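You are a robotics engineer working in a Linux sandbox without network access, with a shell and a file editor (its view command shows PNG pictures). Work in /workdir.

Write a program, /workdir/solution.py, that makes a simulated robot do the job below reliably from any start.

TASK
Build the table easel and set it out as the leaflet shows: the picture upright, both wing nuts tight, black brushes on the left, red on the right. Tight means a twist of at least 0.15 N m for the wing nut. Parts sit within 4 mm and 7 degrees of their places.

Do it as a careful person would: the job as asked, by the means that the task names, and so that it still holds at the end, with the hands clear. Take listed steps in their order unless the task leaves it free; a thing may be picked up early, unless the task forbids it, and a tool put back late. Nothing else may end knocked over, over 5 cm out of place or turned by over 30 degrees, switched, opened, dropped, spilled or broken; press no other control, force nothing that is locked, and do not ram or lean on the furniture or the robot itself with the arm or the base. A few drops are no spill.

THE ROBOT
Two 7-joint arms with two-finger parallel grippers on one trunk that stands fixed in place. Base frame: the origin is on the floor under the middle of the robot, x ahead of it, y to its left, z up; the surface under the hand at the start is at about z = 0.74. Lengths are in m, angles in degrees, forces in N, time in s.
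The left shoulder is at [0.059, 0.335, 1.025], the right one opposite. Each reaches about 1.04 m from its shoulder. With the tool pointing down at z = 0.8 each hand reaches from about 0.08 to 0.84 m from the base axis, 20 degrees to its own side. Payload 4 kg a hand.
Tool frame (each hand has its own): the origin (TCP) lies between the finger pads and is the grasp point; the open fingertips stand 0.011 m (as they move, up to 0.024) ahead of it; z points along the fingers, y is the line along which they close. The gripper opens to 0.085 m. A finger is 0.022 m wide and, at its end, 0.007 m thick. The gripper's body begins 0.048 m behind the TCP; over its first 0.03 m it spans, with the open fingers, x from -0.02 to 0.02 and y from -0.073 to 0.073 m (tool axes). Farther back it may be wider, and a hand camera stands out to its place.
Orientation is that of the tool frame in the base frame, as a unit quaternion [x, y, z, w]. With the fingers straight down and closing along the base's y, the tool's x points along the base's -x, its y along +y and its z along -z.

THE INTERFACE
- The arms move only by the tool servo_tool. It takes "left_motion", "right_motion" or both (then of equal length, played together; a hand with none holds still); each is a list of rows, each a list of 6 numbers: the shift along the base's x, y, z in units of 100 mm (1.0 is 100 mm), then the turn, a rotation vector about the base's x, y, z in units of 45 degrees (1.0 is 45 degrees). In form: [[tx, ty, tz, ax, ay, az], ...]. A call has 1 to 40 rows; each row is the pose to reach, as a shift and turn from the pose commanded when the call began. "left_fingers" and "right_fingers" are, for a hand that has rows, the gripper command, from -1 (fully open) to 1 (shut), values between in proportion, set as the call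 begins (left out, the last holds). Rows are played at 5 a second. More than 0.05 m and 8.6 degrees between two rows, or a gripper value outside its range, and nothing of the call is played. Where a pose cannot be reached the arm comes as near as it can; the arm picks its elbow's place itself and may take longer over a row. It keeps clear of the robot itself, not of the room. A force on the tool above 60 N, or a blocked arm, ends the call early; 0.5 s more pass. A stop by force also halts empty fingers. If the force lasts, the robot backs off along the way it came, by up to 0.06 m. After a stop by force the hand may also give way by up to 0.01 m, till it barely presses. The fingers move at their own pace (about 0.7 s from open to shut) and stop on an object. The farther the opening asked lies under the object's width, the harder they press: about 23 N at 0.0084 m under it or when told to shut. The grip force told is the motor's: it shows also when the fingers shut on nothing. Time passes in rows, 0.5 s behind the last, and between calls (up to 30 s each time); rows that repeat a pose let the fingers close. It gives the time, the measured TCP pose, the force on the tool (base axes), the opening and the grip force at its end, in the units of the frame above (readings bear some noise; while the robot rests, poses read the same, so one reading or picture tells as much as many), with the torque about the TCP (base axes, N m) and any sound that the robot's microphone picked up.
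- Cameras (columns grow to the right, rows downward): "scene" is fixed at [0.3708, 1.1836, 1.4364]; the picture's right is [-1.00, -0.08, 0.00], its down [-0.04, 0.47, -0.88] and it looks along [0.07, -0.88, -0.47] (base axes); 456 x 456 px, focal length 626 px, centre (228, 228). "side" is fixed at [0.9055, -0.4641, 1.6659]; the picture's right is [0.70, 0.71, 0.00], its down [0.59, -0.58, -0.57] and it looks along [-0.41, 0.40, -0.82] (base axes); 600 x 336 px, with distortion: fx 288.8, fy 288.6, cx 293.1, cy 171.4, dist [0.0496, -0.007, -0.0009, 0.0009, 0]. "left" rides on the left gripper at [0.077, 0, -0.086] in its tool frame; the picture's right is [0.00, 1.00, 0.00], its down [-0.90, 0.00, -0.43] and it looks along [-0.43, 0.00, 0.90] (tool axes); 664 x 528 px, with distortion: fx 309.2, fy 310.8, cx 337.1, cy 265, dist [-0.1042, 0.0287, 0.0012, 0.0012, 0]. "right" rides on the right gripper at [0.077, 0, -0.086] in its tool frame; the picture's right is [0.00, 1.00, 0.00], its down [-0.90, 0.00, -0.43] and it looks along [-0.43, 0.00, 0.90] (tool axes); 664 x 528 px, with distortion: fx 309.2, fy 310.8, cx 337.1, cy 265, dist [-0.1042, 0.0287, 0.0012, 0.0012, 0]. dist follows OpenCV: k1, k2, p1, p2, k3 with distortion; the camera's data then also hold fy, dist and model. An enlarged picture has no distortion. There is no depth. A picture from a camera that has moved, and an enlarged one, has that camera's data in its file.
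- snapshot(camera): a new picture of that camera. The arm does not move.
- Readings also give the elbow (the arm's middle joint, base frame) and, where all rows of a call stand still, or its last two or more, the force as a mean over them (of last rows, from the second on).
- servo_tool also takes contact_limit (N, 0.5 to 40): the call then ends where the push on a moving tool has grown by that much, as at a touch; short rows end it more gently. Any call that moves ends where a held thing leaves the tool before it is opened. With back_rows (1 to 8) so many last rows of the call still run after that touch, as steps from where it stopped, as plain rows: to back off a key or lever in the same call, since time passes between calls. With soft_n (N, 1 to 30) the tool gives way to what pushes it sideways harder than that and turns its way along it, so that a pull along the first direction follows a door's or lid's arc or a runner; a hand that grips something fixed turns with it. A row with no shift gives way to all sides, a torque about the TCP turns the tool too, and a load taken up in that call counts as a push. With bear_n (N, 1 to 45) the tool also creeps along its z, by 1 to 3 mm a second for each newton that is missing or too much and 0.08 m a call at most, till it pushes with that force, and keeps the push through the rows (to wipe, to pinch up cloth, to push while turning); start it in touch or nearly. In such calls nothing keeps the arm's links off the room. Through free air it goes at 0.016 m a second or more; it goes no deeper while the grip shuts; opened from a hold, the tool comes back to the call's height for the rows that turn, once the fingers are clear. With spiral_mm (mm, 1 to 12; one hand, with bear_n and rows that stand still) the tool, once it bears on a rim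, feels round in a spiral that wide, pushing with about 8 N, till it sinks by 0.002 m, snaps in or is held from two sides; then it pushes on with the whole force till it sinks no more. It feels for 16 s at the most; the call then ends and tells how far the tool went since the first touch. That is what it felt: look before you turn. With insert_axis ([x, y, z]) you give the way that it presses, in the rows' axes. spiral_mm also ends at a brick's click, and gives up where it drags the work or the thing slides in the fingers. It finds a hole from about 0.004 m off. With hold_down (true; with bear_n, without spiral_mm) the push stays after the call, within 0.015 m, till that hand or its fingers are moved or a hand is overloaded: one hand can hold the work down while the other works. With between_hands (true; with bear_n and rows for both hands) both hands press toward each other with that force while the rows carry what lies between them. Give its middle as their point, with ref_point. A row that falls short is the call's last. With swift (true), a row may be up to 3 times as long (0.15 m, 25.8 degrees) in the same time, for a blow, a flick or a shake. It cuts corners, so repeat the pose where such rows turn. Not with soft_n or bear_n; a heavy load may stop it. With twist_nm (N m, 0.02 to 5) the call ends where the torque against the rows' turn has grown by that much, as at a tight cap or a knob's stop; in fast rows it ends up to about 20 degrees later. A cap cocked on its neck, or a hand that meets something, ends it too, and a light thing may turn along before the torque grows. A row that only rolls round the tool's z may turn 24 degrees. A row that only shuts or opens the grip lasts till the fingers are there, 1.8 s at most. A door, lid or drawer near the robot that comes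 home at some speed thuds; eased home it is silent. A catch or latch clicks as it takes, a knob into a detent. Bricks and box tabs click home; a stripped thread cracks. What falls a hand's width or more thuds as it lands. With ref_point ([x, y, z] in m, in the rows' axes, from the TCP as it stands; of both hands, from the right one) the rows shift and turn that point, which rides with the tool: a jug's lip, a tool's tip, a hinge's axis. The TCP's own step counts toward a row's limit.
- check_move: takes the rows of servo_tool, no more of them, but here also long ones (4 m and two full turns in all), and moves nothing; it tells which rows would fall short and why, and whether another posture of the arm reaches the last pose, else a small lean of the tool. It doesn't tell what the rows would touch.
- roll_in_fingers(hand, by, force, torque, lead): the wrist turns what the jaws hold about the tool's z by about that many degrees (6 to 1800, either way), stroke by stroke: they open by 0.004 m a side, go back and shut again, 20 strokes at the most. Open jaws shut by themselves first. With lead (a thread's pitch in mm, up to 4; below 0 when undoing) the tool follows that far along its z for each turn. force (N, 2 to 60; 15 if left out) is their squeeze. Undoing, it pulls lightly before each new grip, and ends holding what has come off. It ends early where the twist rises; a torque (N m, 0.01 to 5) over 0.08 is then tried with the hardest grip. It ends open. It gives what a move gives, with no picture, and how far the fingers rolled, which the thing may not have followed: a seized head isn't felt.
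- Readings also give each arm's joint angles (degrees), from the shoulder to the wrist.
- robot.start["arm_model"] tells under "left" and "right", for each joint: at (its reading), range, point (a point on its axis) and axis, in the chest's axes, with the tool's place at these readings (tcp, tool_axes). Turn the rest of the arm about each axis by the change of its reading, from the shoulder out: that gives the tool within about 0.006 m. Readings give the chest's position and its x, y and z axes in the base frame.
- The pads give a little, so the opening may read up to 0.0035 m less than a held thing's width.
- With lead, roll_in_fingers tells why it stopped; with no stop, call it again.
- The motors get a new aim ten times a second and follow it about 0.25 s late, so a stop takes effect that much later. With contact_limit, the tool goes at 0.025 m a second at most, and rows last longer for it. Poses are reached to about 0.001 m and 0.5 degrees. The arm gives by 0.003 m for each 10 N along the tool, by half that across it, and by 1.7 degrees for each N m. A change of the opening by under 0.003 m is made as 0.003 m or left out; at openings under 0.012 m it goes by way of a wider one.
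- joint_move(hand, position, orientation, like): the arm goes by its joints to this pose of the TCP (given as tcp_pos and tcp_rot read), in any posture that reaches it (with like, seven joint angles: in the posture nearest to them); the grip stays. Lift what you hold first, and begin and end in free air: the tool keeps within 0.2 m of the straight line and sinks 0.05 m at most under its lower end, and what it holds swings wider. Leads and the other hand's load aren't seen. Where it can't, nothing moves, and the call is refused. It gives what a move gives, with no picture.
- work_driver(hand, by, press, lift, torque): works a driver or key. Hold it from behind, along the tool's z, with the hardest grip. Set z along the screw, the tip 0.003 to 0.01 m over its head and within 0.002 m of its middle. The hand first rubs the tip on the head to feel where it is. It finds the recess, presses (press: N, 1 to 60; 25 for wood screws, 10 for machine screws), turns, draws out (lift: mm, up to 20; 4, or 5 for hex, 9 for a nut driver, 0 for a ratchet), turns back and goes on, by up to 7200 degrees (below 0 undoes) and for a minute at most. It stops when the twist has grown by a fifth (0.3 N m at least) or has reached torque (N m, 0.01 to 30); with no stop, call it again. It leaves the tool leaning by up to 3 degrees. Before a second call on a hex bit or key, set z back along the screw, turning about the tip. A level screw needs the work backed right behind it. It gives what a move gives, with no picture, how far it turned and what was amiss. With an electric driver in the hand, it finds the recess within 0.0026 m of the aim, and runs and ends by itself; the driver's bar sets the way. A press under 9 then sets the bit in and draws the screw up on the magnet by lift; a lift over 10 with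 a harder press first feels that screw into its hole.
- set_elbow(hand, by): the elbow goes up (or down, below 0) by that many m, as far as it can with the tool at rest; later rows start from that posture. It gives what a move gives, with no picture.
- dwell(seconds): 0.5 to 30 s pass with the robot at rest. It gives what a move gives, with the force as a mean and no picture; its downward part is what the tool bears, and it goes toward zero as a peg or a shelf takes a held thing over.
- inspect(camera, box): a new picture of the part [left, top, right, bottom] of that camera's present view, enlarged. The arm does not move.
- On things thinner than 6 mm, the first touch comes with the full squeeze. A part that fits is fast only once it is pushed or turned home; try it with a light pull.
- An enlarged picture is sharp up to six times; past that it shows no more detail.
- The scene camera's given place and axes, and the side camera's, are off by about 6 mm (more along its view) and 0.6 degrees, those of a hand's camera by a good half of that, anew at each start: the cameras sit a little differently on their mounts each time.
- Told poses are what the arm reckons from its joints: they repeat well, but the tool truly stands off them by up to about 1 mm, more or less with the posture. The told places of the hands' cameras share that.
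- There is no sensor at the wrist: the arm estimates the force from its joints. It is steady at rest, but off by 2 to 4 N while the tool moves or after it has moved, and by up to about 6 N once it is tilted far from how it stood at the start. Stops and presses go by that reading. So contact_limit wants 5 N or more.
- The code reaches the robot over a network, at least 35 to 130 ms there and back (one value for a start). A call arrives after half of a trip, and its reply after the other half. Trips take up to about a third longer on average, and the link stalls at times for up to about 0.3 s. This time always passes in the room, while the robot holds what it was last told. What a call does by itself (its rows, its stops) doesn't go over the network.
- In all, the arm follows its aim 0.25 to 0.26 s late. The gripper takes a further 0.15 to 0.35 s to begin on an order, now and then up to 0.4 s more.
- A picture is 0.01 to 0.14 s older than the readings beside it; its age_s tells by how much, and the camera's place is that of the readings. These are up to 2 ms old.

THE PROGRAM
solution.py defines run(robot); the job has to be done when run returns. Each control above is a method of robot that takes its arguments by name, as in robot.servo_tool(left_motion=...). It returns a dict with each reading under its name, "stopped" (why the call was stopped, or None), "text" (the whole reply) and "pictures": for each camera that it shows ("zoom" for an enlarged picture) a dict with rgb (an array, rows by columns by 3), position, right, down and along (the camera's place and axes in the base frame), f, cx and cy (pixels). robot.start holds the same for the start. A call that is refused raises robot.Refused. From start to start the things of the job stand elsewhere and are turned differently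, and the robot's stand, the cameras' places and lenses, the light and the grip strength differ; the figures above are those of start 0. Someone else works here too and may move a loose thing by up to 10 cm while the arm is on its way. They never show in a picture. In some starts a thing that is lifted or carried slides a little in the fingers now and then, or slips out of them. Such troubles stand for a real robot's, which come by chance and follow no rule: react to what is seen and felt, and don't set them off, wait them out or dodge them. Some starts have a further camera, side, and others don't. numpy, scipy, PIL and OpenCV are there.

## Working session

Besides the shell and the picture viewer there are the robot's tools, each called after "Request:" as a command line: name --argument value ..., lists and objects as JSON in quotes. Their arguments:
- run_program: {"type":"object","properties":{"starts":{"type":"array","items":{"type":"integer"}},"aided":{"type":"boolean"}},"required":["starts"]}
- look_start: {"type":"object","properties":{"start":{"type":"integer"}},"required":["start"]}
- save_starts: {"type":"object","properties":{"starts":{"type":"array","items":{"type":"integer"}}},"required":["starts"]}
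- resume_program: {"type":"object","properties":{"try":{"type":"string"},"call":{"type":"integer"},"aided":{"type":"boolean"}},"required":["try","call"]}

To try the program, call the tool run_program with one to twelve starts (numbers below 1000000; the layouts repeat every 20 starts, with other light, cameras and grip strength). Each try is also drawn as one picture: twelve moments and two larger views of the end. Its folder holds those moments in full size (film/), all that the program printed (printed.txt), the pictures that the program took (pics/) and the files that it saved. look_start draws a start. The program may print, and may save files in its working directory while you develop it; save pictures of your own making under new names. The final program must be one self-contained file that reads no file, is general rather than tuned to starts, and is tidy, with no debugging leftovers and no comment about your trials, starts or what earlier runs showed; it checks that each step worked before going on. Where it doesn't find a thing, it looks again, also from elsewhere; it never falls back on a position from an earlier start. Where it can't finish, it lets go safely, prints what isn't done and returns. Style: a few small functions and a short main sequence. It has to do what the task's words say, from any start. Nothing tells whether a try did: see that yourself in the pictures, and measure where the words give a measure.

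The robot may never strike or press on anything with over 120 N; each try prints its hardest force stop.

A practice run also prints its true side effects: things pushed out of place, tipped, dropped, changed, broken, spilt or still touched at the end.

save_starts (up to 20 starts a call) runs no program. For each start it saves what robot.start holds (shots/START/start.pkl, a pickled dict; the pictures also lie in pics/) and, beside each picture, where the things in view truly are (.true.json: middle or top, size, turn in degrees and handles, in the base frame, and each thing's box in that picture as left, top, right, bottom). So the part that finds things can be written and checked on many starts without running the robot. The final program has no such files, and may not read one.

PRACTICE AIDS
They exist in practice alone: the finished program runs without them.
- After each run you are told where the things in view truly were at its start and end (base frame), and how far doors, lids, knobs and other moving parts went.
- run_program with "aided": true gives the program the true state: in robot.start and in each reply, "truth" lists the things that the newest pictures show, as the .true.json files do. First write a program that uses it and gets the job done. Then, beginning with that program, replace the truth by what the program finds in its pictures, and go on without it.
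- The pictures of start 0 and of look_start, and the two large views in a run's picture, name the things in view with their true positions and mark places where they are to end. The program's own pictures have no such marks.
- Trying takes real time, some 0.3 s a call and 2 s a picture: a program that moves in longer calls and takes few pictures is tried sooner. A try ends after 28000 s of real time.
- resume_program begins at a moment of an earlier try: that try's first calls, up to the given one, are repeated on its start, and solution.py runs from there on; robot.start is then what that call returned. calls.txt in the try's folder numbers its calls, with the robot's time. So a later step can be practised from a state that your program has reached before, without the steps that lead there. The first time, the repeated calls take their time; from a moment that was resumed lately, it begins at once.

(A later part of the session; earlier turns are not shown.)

```bash
cd /workdir; ls; wc -l dev/*.py; cat dev/build.sh; cat dev/main.py; cat dev/devtail.py
```

```text
dev
pics
runs
shots
solution.py
start0
   243 dev/a_geometry.py
   209 dev/b_view.py
   112 dev/c_kin.py
   189 dev/d_parts.py
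    76 dev/devtail.py
    26 dev/dim_base.py
    33 dev/dim_left.py
    31 dev/dim_right.py
   354 dev/e_hand.py
   241 dev/f_survey.py
    40 dev/fake.py
   256 dev/g_grips.py
   133 dev/h_seeing.py
   269 dev/i_handling.py
   136 dev/j_nuts.py
   129 dev/k_job.py
    16 dev/kin.py
    49 dev/lib0.py
    17 dev/m1.py
     8 dev/main.py
     8 dev/main_full.py
    14 dev/mont.py
    56 dev/offsim.py
    28 dev/plantest.py
    21 dev/show.py
     4 dev/sub.py
   107 dev/tools.py
    28 dev/x1.py
    33 dev/x2.py
    14 dev/x3.py
  2880 total
#!/bin/bash
# dev build: sources + tracing harness + the given main
cd /workdir; cat dev/[a-z]_*.py dev/devtail.py ${1:-dev/main.py} > solution.py; python3 -c "import ast;ast.parse(open('solution.py').read())"; python3 -m pyflakes solution.py 2>/dev/null | grep -v "imported but\|redefinition" | head
def body(bench):
    if not bench.parts:
        survey(bench); checkpoint(bench,'survey')
    for kind,colour,seat in STEPS:
        if not do_step(bench,kind,colour,seat): print('gave up at',kind); break
    for h in bench.hands.values(): h.park()
def run(robot): dev_run(robot, body, RESUME)
RESUME=None


import pickle, time, re, sys
np.set_printoptions(precision=2, suppress=True, linewidth=200)
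def fmt(v):
    if isinstance(v, np.ndarray) and v.shape == (4, 4):
        return '<%s|%s>' % (' '.join('%.1f' % x for x in v[:3, 3] * 1000), ' '.join('%.1f' % x for x in turn_of(v)))
    if isinstance(v, (float, np.floating)): return '%.3g' % v
    return str(v)
class Spy:
    def __init__(self, robot):
        self.r = robot; self.n = 0; self.t = robot.start.get('time', 0); self.views = []
        self.start = robot.start; self.Refused = robot.Refused; self.last = robot.start
    def odd(self, name, text):
        text = text.replace('the force on the tool changed by as much as was asked', 'TOUCH').replace("; the commanded pose now lies on the row's line, as far along as the tool got", '')
        trace('  *', name, text[:400])
    def __getattr__(self, name):
        def call(**kw):
            r = getattr(self.r, name)(**kw); self.n += 1; self.t = r.get('time', self.t)
            if 'time' in r: self.last = r
            odd = [l for l in r.get('text', '').split('\n') if l.strip() and not re.match(r'(time|left_|right_|chest|picture|Picture|\w+ joints allow)', l.strip())]
            if odd and name not in ('snapshot', 'inspect'): self.odd(name, ' / '.join(odd))
            return r
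        return call
SPY = None
LOGF = []
STIFF = []
def trace(*a):
    LOGF.append('[%d %.0fs] ' % (SPY.n if SPY else 0, SPY.t if SPY else 0) + ' '.join(fmt(v) for v in a))
    if not SPY: print(LOGF[-1])
def state_of(bench, full=False):
    return dict(lost=[{k: v for k, v in vars(p).items() if k != 'shape'} for p in bench.lost], parts=[{k: v for k, v in vars(p).items() if k != 'shape'} for p in bench.parts], clutter=bench.clutter, strays=np.float32(bench.strays) if full else None,
                hands={s: dict(mount=h.mount.copy(), bias=h.bias, pose=h.pose, hold=h.hold, taken=h.taken, width=h.width, opening=h.opening, joints=h.joints,
                               load=bench.parts.index(h.load) if h.load else None) for s, h in bench.hands.items()})
def restore(bench, st):
    bench.parts = []
    for d in st['parts']:
        p = Part(d['kind'], d['pose']); vars(p).update(d); bench.parts.append(p); p.pose = p.pose.copy(); p.pose[:3, :3] = Rotation.from_matrix(p.pose[:3, :3]).as_matrix()
    bench.clutter = st['clutter']; bench.lost = []
    for d in st.get('lost', []):
        p = Part(d['kind'], d['pose']); vars(p).update(d); bench.lost.append(p)
    for p, d in zip(bench.parts, st['parts']):
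        if 'fast' not in d: p.fast = p.seat is not None
    if st.get('strays') is not None: bench.strays = st['strays'].astype(float)
    for s, d in st['hands'].items():
        h = bench.hands[s]; h.mount[:] = d['mount']; h.bias, h.pose, h.hold = d['bias'], d['pose'], d['hold']
        h.taken = d.get('taken'); h.width = d.get('width', 0)
        h.load = bench.parts[d['load']] if d['load'] is not None else None
STATES = {}
LOOKS = []
_look = Hand.look
def look(self, *a, **k):
    v = _look(self, *a, **k)
    LOOKS.append(dict(n=SPY.n, side=self.side, screens=v.screens, state=state_of(self.bench)))
    return v
Hand.look = look
def checkpoint(bench, name):
    STATES[SPY.n] = state_of(bench, True); trace('=== checkpoint', name)
def dev_run(robot, body, resume=None):
    global SPY
    SPY = Spy(robot)
    if resume:
        old = pickle.load(open('/workdir/runs/%s/dev.pkl' % resume[0], 'rb'))
        SPY.start = {**old['start'], **{k: v for k, v in robot.start.items() if k != 'pictures'}}
        SPY.start['pictures'] = old['start']['pictures']; SPY.start['arm_model'] = old['start']['arm_model']; SPY.n = resume[1]
        STATES.update({k: v for k, v in old['states'].items() if k <= resume[1]})
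    t0 = time.time()
    try:
        bench = Bench(SPY)
        if resume: restore(bench, old['states'][resume[-1]]); STATES[resume[1]] = old['states'][resume[-1]]
        body(bench)
    except Exception:
        import traceback; e = traceback.format_exc(); trace('EXC', ' < '.join(re.findall(r'line (\d+, in \w+)', e)[::-1][:6]), e.strip().split('\n')[-1]); print(LOGF[-1][-300:])
    trace('real', time.time() - t0, 'cpu', time.process_time()); print(LOGF[-1])
    open('log.txt', 'w').write('\n'.join(LOGF) + '\n')
    pickle.dump(dict(start=SPY.start, states=STATES, looks=LOOKS, stiff=STIFF), open('dev.pkl', 'wb'))
```

```bash
cd /workdir; cat dev/a_geometry.py dev/b_view.py
```

```text
import copy
import functools
import itertools
import types

import cv2
import numpy as np
from scipy.spatial.transform import Rotation

# ----------------------------------------------------------------------------------------------
# Poses: 4 x 4 matrices. Lengths in m, angles in degrees.
# ----------------------------------------------------------------------------------------------
MM = 0.001
X, Y, Z = np.eye(3)
inv = np.linalg.inv
NO_BOXES = np.zeros((0, 4, 4))      # a box is the matrix that maps the cube from -1 to 1 onto it


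def shift(x=0.0, y=0.0, z=0.0):
    pose = np.eye(4)
    pose[:3, 3] = x, y, z
    return pose


def turn(vector):
    pose = np.eye(4)
    pose[:3, :3] = cv2.Rodrigues(np.radians(np.asarray(vector, float)))[0]
    return pose


def rx(angle):
    return turn(X * angle)


def ry(angle):
    return turn(Y * angle)


def rz(angle):
    return turn(Z * angle)


def nudge(six):
    """A small pose from three shifts in mm and three turns in degrees."""
    pose = turn(six[3:])
    pose[:3, 3] = np.asarray(six[:3]) * MM
    return pose


def place_of(pose):
    return pose[:3, 3].copy()


def turn_of(pose):
    return Rotation.from_matrix(pose[:3, :3]).as_rotvec(degrees=True)


def yaw_of(pose):
    return np.degrees(np.arctan2(pose[1, 0] - pose[0, 1], pose[0, 0] + pose[1, 1]))


def apart(a, b):
    """Distance and angle between two poses."""
    return np.linalg.norm(a[:3, 3] - b[:3, 3]), np.linalg.norm(turn_of(inv(a) @ b))


def moved(pose, by):
    """The pose shifted along the base frame's axes."""
    return shift(*by) @ pose


def line(a, b, step, angle=8.0):
    """Poses on the straight way from a to b, b included, no farther apart than a step and an angle."""
    distance, twist = apart(a, b)
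    count = int(max(1, np.ceil(distance / step - 1e-6), np.ceil(twist / angle - 1e-6)))
    way, axis = place_of(b) - place_of(a), turn_of(inv(a) @ b)
    return [moved(a, way * part) @ turn(axis * part) for part in np.arange(1, count + 1) / count]


def path_through(poses, step, angle=8.0):
    return [poses[0]] + [pose for a, b in zip(poses, poses[1:]) for pose in line(a, b, step, angle)]


def length_of(poses):
    return sum(np.linalg.norm(place_of(a) - place_of(b)) for a, b in zip(poses, poses[1:]))


def pointing(yaw, tilt):
    """The tool pointing down, its camera toward the robot, then leant to the camera's side and turned."""
    return rz(yaw) @ ry(180 - tilt)


def carry(pose, points):
    return np.asarray(points) @ pose[:3, :3].T + pose[:3, 3]


def around(pose, radius):
    return carry(pose, radius * np.r_[np.eye(3), -np.eye(3)])


def unit(vectors):
    vectors = np.asarray(vectors, float)
    return vectors / np.maximum(np.linalg.norm(vectors, axis=-1, keepdims=True), 1e-12)


def wrap(angle):
    return (angle + 180.0) % 360.0 - 180.0


class Shape:
    """A part as the cameras and the planner know it, given in mm: sharp edges, rods and solid boxes."""

    def __init__(self, pitch=4.0):
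        self.pitch = pitch
        self.edges = np.zeros((0, 4, 3))    # point, tangent, and the normals of the two faces that meet there
        self.soft = np.zeros(0, bool)       # rounded edges, which show only as an outline
        self.rods = []
        self.boxes = NO_BOXES

    def edge(self, a, b, face, other=None, frame=np.eye(4), count=None):
        a, b = np.array(a, float), np.array(b, float)
        count = count or int(np.clip(np.linalg.norm(b - a) / self.pitch, 3, 24))
        points = (a + np.outer((np.arange(count) + 1) / (count + 1), b - a)) * MM
        return self._add(points, unit(b - a), face, face if other is None else other, frame)

    def outline(self, corners, face=Z, frame=np.eye(4), count=None):
        for a, b in zip(corners, list(corners[1:]) + [corners[0]]):
            self.edge(a, b, face, frame=frame, count=count)
        return self

    def square(self, x, y, z, side, frame=np.eye(4)):
        h = side / 2
        corners = [(x - h, y - h, z), (x + h, y - h, z), (x + h, y + h, z), (x - h, y + h, z)]
        return self.outline(corners, frame=frame, count=7)

    def ring(self, x, y, z, radius, face=Z, frame=np.eye(4), count=20, wall=False, soft=False):
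        angle = (np.arange(count) + 0.5) * 2 * np.pi / count
        out = np.c_[np.cos(angle), np.sin(angle), 0 * angle]
        return self._add((out * radius + (x, y, z)) * MM, np.cross(Z, out), face, out if wall or soft else face, frame, soft)

    def rod(self, a, b, radius, end_radius=None, count=10):
        steps = (np.arange(count) + 0.5) / count
        a, b = np.array(a, float), np.array(b, float)
        radii = radius + steps * ((end_radius or radius) - radius)
        self.rods.append(((a + np.outer(steps, b - a)) * MM, unit(b - a), radii * MM))
        return self

    def solid(self, low, high, frame=np.eye(4)):
        low, high = np.array(low, float) * MM, np.array(high, float) * MM
        self.boxes = np.concatenate([self.boxes, [frame @ shift(*(low + high) / 2) @ np.diag([*(high - low) / 2, 1])]])
        return self

    def block(self, low, high, frame=np.eye(4), foot=False):
        """A solid box with its edges; those of its underside only with foot."""
        ends = np.array([low, high], float)
        for along in range(3):
            i, j = (along + 1) % 3, (along + 2) % 3
            for side_i, side_j in ((0, 0), (0, 1), (1, 0), (1, 1)):
                a = ends[0].copy()
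                a[i], a[j] = ends[side_i, i], ends[side_j, j]
                b = a.copy()
                b[along] = ends[1, along]
                if foot or b[2] > ends[0, 2]:
                    faces = np.eye(3)[i] * (2 * side_i - 1), np.eye(3)[j] * (2 * side_j - 1)
                    self.edge(a, b, *faces, frame=frame)
        return self.solid(low, high, frame)

    def include(self, other, frame):
        """Takes in another shape that stands at that pose."""
        self._add(*other.edges.transpose(1, 0, 2), frame, other.soft)
        self.rods += [(carry(frame, middles), frame[:3, :3] @ axis, radii) for middles, axis, radii in other.rods]
        self.boxes = np.concatenate([self.boxes, frame @ other.boxes])
        return self

    def within(self, radius):
        """Leaves out the edges and rods that are farther than that from the origin."""
        near = np.linalg.norm(self.edges[:, 0], axis=1) < radius
        self.edges, self.soft = self.edges[near], self.soft[near]
        self.rods = [rod for rod in self.rods if np.linalg.norm(rod[0], axis=1).min() < radius]
        return self

    def _add(self, points, tangent, face, other, frame, soft=False):
        rows = np.stack([np.broadcast_to(v, points.shape) for v in (points, tangent, face, other)], 1)
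        rows = rows @ frame[:3, :3].T
        rows[:, 0] += frame[:3, 3]
        self.edges = np.concatenate([self.edges, rows])
        self.soft = np.concatenate([self.soft, np.broadcast_to(soft, len(rows))])
        return self

    def contour(self, eye):
        """Points and tangents of the edges and rod outlines, and which of them face an eye at that place."""
        points, tangents = [self.edges[:, 0]], [self.edges[:, 1]]
        sight = unit(eye - points[0])
        faces = np.einsum('ij,ikj->ik', sight, self.edges[:, 2:]) > 0.08
        facing = [faces.any(axis=1) & ~(self.soft & faces.all(axis=1))]
        for middles, axis, radii in self.rods:
            sight = eye - middles
            sight -= np.outer(sight @ axis, axis)
            sine = np.minimum(radii / np.maximum(np.linalg.norm(sight, axis=1), 1e-9), 1)[:, None]
            for side in (-1, 1):
                out = unit(sight) * sine + side * np.cross(axis, unit(sight)) * np.sqrt(1 - sine ** 2)
                points.append(middles + out * radii[:, None])
                tangents.append(np.broadcast_to(axis, middles.shape))
                facing.append(sine[:, 0] < 0.5)
        return np.concatenate(points), np.concatenate(tangents), np.concatenate(facing)


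def corners_of(boxes):
    cube = np.array([(x, y, z, 1) for x in (-1, 1) for y in (-1, 1) for z in (-1, 1)])
    return np.einsum('mij,nj->mni', boxes[:, :3], cube).reshape(-1, 3)


def hidden(eye, points, boxes):
    """Which of the points lie behind one of the boxes, seen from the eye."""
    local = inv(boxes)
    start = (local[:, :3, :3] @ eye + local[:, :3, 3])[:, :, None]
    way = local[:, :3, :3] @ (points - eye).T
    way[np.abs(way) < 1e-9] = 1e-9
    half = 1 - 0.3 * MM / np.linalg.norm(boxes[:, :3, :3], axis=1)[:, :, None]
    middle, width = -start / way, half / np.abs(way)
    enter, leave = (middle - width).max(axis=1), (middle + width).min(axis=1)
    return ((enter < leave) & (enter > 0) & (enter < 0.995)).any(axis=0)


def clearance(some, others, enough=0.03):
    """The least gap between two sets of boxes, below 0 where they overlap, and no more than enough."""
    reach = [np.abs(boxes[:, :3, :3]).sum(axis=2) for boxes in (some, others)]
    between = others[None, :, :3, 3] - some[:, None, :3, 3]
    i, j = np.nonzero((np.abs(between) < reach[0][:, None] + reach[1][None] + enough).all(axis=2))
    a, b = some[i, :3, :3].transpose(0, 2, 1), others[j, :3, :3].transpose(0, 2, 1)
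    axes = unit(np.concatenate([a, b, np.cross(a[:, :, None], b[:, None]).reshape(-1, 9, 3) + 1e-11], axis=1))
    widths = np.abs(axes @ np.concatenate([a, b], axis=1).transpose(0, 2, 1)).sum(axis=2)
    return (np.abs(np.einsum('nkj,nj->nk', axes, between[i, j])) - widths).max(axis=1).min(initial=enough)


def distance_to(boxes, points):
    """How far each point lies from the nearest of the boxes."""
    nearest = np.full(len(points), np.inf)
    for box in boxes:
        half = np.linalg.norm(box[:3, :3], axis=0)
        outside = np.maximum(np.abs((points - box[:3, 3]) @ (box[:3, :3] / half)) - half, 0)
        nearest = np.minimum(nearest, np.linalg.norm(outside, axis=1))
    return nearest
# ----------------------------------------------------------------------------------------------
# Pictures, and fitting shapes to the edges in them
# ----------------------------------------------------------------------------------------------
class View:
    """A picture with its lens. mount holds the correction of its camera's told pose."""

    def __init__(self, picture, mount, screens=NO_BOXES):
        self.rgb = np.asarray(picture['rgb'])
        self.size = self.rgb.shape[1::-1]
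        self.focal = np.array([picture['f'], picture.get('fy', picture['f'])])
        self.centre = np.array([picture['cx'], picture['cy']]) - 0.5
        self.dist = np.array(picture.get('dist', np.zeros(5)), float)
        self.told = shift(*picture['position'])
        axes = np.array([picture[key] for key in ('right', 'down', 'along')], float).T
        self.told[:3, :3] = Rotation.from_matrix(axes).as_matrix()
        self.mount = mount
        self.screens = screens
        self.tone = cv2.GaussianBlur(np.log(self.rgb.astype(np.float32) + 25), (0, 0), 0.8)

    @property
    def pose(self):
        return self.told @ nudge(self.mount)

    def grey(self):
        """The colour that most of the picture's plain, light surfaces have."""
        colours = self.rgb[::4, ::4].reshape(-1, 3) + 4.0
        plain = (colours.max(axis=1) < 1.3 * colours.min(axis=1)) & (colours.min(axis=1) > 60)
        return np.median(colours[plain] if plain.any() else colours, axis=0)

    def project(self, points):
        """Pixels of points of the base frame; far outside the picture for those behind the camera."""
        local = carry(inv(self.pose), points)
        depth = np.maximum(local[..., 2], 1e-3)
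        x, y = np.clip(local[..., 0] / depth, -2, 2), np.clip(local[..., 1] / depth, -2, 2)
        k1, k2, p1, p2, k3 = self.dist
        r2 = x * x + y * y
        gain = 1 + r2 * (k1 + r2 * (k2 + r2 * k3))
        bent = (x * gain + 2 * p1 * x * y + p2 * (r2 + 2 * x * x), y * gain + p1 * (r2 + 2 * y * y) + 2 * p2 * x * y)
        return np.stack(bent, -1) * self.focal + self.centre

    def rays(self, pixels):
        lens = np.array([[self.focal[0], 0, self.centre[0]], [0, self.focal[1], self.centre[1]], [0, 0, 1]])
        flat = cv2.undistortPoints(np.array(pixels, float).reshape(-1, 1, 2), lens, self.dist)[:, 0]
        return unit(np.c_[flat, np.ones(len(flat))] @ self.pose[:3, :3].T)

    def inside(self, pixels, border=3):
        return np.all((pixels >= border) & (pixels < np.array(self.size) - 1 - border), axis=-1)

    def sample(self, image, pixels):
        """The image's values at an array of pixels of two or three dimensions."""
        grid = np.asarray(pixels, np.float32)
        grid = grid[None] if grid.ndim == 2 else grid
        values = cv2.remap(image, grid[..., 0], grid[..., 1], cv2.INTER_LINEAR, borderMode=cv2.BORDER_REPLICATE)
        return values[0] if np.ndim(pixels) == 2 else values

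    def contour(self, shape, pose, screens=NO_BOXES):
        """The shape's edge points that this view shows: points and tangents in the shape's frame."""
        eye = place_of(self.pose)
        points, tangents, facing = shape.contour(carry(inv(pose), eye))
        world = carry(pose, points)
        index = np.flatnonzero(facing & self.inside(self.project(world)))
        index = index[~hidden(eye, world[index], np.concatenate([pose @ shape.boxes, self.screens, screens]))]
        return points[index], tangents[index]

    def trace(self, pose, points, tangents):
        """Pixels of edge points, the edges' normals in the picture, and the pixels that a mm makes there."""
        pixels = self.project(carry(pose, points))
        along = unit(self.project(carry(pose, points + 0.2 * MM * tangents)) - pixels)
        scale = self.focal[0] * MM / np.linalg.norm(carry(pose, points) - place_of(self.pose), axis=-1)
        return pixels, along[..., ::-1] * (1, -1), scale

    def find_edges(self, pixels, normals, reach):
        """Looks along each normal for the edge that is strongest and near: its offset in pixels and its strength."""
        span = int(np.ceil(np.max(reach, initial=2))) + 2
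        steps = np.arange(-span, span + 0.1, 0.5)
        line = pixels[:, None] + steps[None, :, None] * normals[:, None]
        along = (normals[:, ::-1] * (1, -1))[:, None]
        profile = sum(self.sample(self.tone, line + k * along) for k in (-1.5, 0, 1.5)) / 3
        slope = np.linalg.norm(profile[:, 4:] - profile[:, :-4], axis=2)
        steps = steps[3:-3]
        left, middle, right = slope[:, :-2], slope[:, 1:-1], slope[:, 2:]
        peak = (middle >= left) & (middle > right) & (np.abs(steps) <= reach[:, None])
        merit = peak * np.minimum(middle, 0.35) * np.exp(-0.5 * (steps / (0.7 * reach[:, None])) ** 2)
        best = np.arange(len(pixels)), merit.argmax(axis=1)
        bend = np.minimum(left[best] - 2 * middle[best] + right[best], -1e-6)
        offset = steps[best[1]] + np.clip(0.25 * (left[best] - right[best]) / bend, -0.5, 0.5)
        return offset, middle[best] * peak[best]

    def contrast(self, shape, pose, changes, blur, screens=NO_BOXES):
        """How well the picture's edges, give or take blur mm, suit the shape at each pose @ change."""
        points, tangents = self.contour(shape, pose, screens)
        if len(points) < 8:
            return np.zeros(len(changes))
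        pick = np.unique(np.linspace(0, len(points) - 1, 160).astype(int))
        ends = np.stack([points[pick], points[pick] + MM * tangents[pick]])
        gap = max(1.0, blur * np.median(self.trace(pose, points, tangents)[2]))
        scores = []
        for some in np.array_split(pose @ changes, len(changes) // 2000 + 1):
            pixels, ahead = self.project(np.einsum('mij,enj->emni', some[:, :3, :3], ends) + some[:, None, :3, 3])
            across = unit(ahead - pixels)[..., ::-1] * (gap, -gap)
            step = np.linalg.norm(self.sample(self.tone, pixels + across) - self.sample(self.tone, pixels - across), axis=2)
            scores.append((np.minimum(step, 0.45) * self.inside(pixels)).mean(axis=1))
        return np.concatenate(scores) / 0.45


def grid(*ranges):
    """Small poses: every mix of the six ranges (half width, step), as for nudge; None leaves one out."""
    axes = [np.arange(-r[0], r[0] + 1e-6, r[1]) if r else [0.0] for r in ranges + (None,) * (6 - len(ranges))]
    mixes = np.stack(np.meshgrid(*axes), -1).reshape(-1, 6)
    poses = np.tile(np.eye(4), (len(mixes), 1, 1))
    poses[:, :3, :3] = Rotation.from_rotvec(mixes[:, 3:], degrees=True).as_matrix()
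    poses[:, :3, 3] = mixes[:, :3] * MM
    return poses


def candidates(views, shape, pose, changes, blur, screens=NO_BOXES, count=3):
    """The few distinct poses among pose @ changes that suit the views best, each with a score from 0 to 1."""
    scores = np.mean([view.contrast(shape, pose, changes, blur, screens) for view in views], axis=0)
    corners = np.einsum('mij,nj->mni', changes[:, :3], np.c_[corners_of(shape.boxes[:2]), np.ones(8 * len(shape.boxes[:2]))])
    found = []
    while len(found) < count and scores.max() >= 0:
        best = scores.argmax()
        found.append((pose @ changes[best], scores[best]))
        scores[np.linalg.norm(corners - corners[best], axis=2).max(axis=1) < 2.5 * blur * MM] = -1
    return found


def search(views, shape, pose, changes, blur, screens=NO_BOXES):
    return candidates(views, shape, pose, changes, blur, screens, 1)[0]


def edge_errors(view, shape, pose, reach, screens):
    """How far the picture's edges lie off the shape's, in mm, and how that changes with its pose, the camera's and its size."""
    points, tangents = view.contour(shape, pose, screens)
    if len(points) < 2:
        return np.zeros(0), np.zeros((0, 13)), np.zeros(0), np.zeros(0, bool)
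    pixels, normals, scale = view.trace(pose, points, tangents)
    offset, strength = view.find_edges(pixels, normals, np.maximum(reach * scale, 2))
    steps = [nudge(step) for step in 0.01 * np.eye(6)]
    poses = [pose @ step for step in steps] + [view.pose @ inv(step) @ inv(view.pose) @ pose for step in steps]
    middle, growth = points.mean(axis=0), 1 + 0.01 * MM / np.linalg.norm(points.std(axis=0))
    poses.append(pose @ shift(*middle) @ np.diag([growth, growth, growth, 1]) @ shift(*-middle))
    slopes = np.stack([((view.project(carry(other, points)) - pixels) * normals).sum(axis=1) for other in poses], 1)
    return offset / scale, 100 * slopes / scale[:, None], np.hypot(0.12, 0.3 / scale), strength > 0.05


def refine(views, shape, pose, spread, reaches=(3, 2, 1, 0.7), screens=NO_BOXES, fingers=None):
    """Fits the pose to the views' edges; spread is how far off it may be, in mm and degrees, as for nudge.

    Given the shape of the fingers in the views, it fits the mount that they share too. Gives the pose and
    the share of the shape's edges that the views bear out."""
    spread = np.maximum(np.r_[spread, np.repeat((3, 0.5), 3) * bool(fingers), 0.2], 1e-3)
    total, support = np.zeros(13), 0.0
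    for reach in reaches:
        found = [edge_errors(view, shape, pose @ nudge(total[:6]), reach, screens) for view in views]
        for view in views if fingers else ():
            found.append(edge_errors(view, fingers, view.told @ inv(CAMERA), reach, NO_BOXES))
            found[-1][1][:, [0, 1, 2, 3, 4, 5, 12]] = 0
        errors, slopes, noise, seen = map(np.concatenate, zip(*found))
        if len(errors) < 6:
            return pose, 0.0
        trust = seen / noise ** 2 * min(1, 60 * len(views) / len(errors))
        step = np.zeros(13)
        for width in [0.7] * 3 + [0.3] * 5:
            weights = trust / (1 + ((errors - slopes @ step) / np.maximum(width * reach, 1.5 * noise)) ** 2) ** 2
            step = np.linalg.solve(slopes.T @ (slopes * weights[:, None]) + np.diag(spread ** -2),
                                   slopes.T @ (weights * errors) - total / spread ** 2)
        total[:12] += step[:12]
        if fingers:
            views[0].mount += step[6:12]
        support = np.mean(seen & (np.abs(errors - slopes @ step) < 0.25 + 1.5 * noise))
    return pose @ nudge(total[:6]), support


def backing(views, shape, pose, rival, screens):
    """The share of the shape's edges that the views bear out, among those that a rival pose would have elsewhere."""
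    errors, slopes, noise, seen = map(np.concatenate, zip(*[edge_errors(view, shape, pose, 0.7, screens) for view in views]))
    change = inv(pose) @ rival
    telling = np.abs(slopes[:, :6] @ np.r_[place_of(change) / MM, turn_of(change)]) > 1
    return (seen & (np.abs(errors) < 0.25 + 1.5 * noise))[telling].sum() / max(telling.sum(), 10)


def relocate(views, shape, pose, spread, changes, screens=NO_BOXES):
    """Like refine, but it also tries whether the shape has made one of the changes."""
    best, support = refine(views, shape, pose, spread, screens=screens)
    for guess, _ in candidates(views, shape, pose, changes, 1.2, screens) if support < 0.97 else ():
        other, better = refine(views, shape, guess, spread, (2, 1, 0.7), screens)
        if better > support and backing(views, shape, other, best, screens) > backing(views, shape, best, other, screens) + 0.25:
            best, support = other, better
    return best, support


def stereo(first, second):
    """The points that two views from a small step apart show sharply: rows of place, and colour over the table's grey."""
    way = carry(inv(first.pose), place_of(second.pose))
    down = unit(np.cross(Z, way))
    pixels = np.stack(np.meshgrid(np.arange(-380, 380), np.arange(-380, 380), [300]), -1)[:, :, 0]
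    rays = pixels / 300 @ np.array([unit(way), down, np.cross(unit(way), down)]) @ first.pose[:3, :3].T
    spots = [view.project(place_of(view.pose) + rays) for view in (first, second)]
    tones = [view.sample(view.tone, spot) for view, spot in zip((first, second), spots)]
    matcher = cv2.StereoSGBM_create(0, 80, 5, 600, 2400, 1, 31, 15, 80, 1, cv2.STEREO_SGBM_MODE_HH)
    shifts = matcher.compute(*[np.clip((tone - 3.2) * 104, 0, 255).astype(np.uint8) for tone in tones]) / 16
    grain = cv2.blur(np.abs(tones[0] - np.roll(tones[0], 2, axis=1)).max(axis=2), (5, 5))
    sure = (shifts > 8) & (cv2.morphologyEx(shifts, cv2.MORPH_GRADIENT, np.ones((5, 5))) < 1.2) & first.inside(spots[0], 6)
    sure &= grain > 0.06
    points = place_of(first.pose) + rays[sure] * 300 * np.linalg.norm(way) / shifts[sure][:, None]
    colours = (first.sample(first.rgb, spots[0])[sure] + 4.0) / first.grey
    return np.c_[points, colours][second.inside(second.project(points), 6) & (distance_to(first.screens, points) > 0.04)]
```

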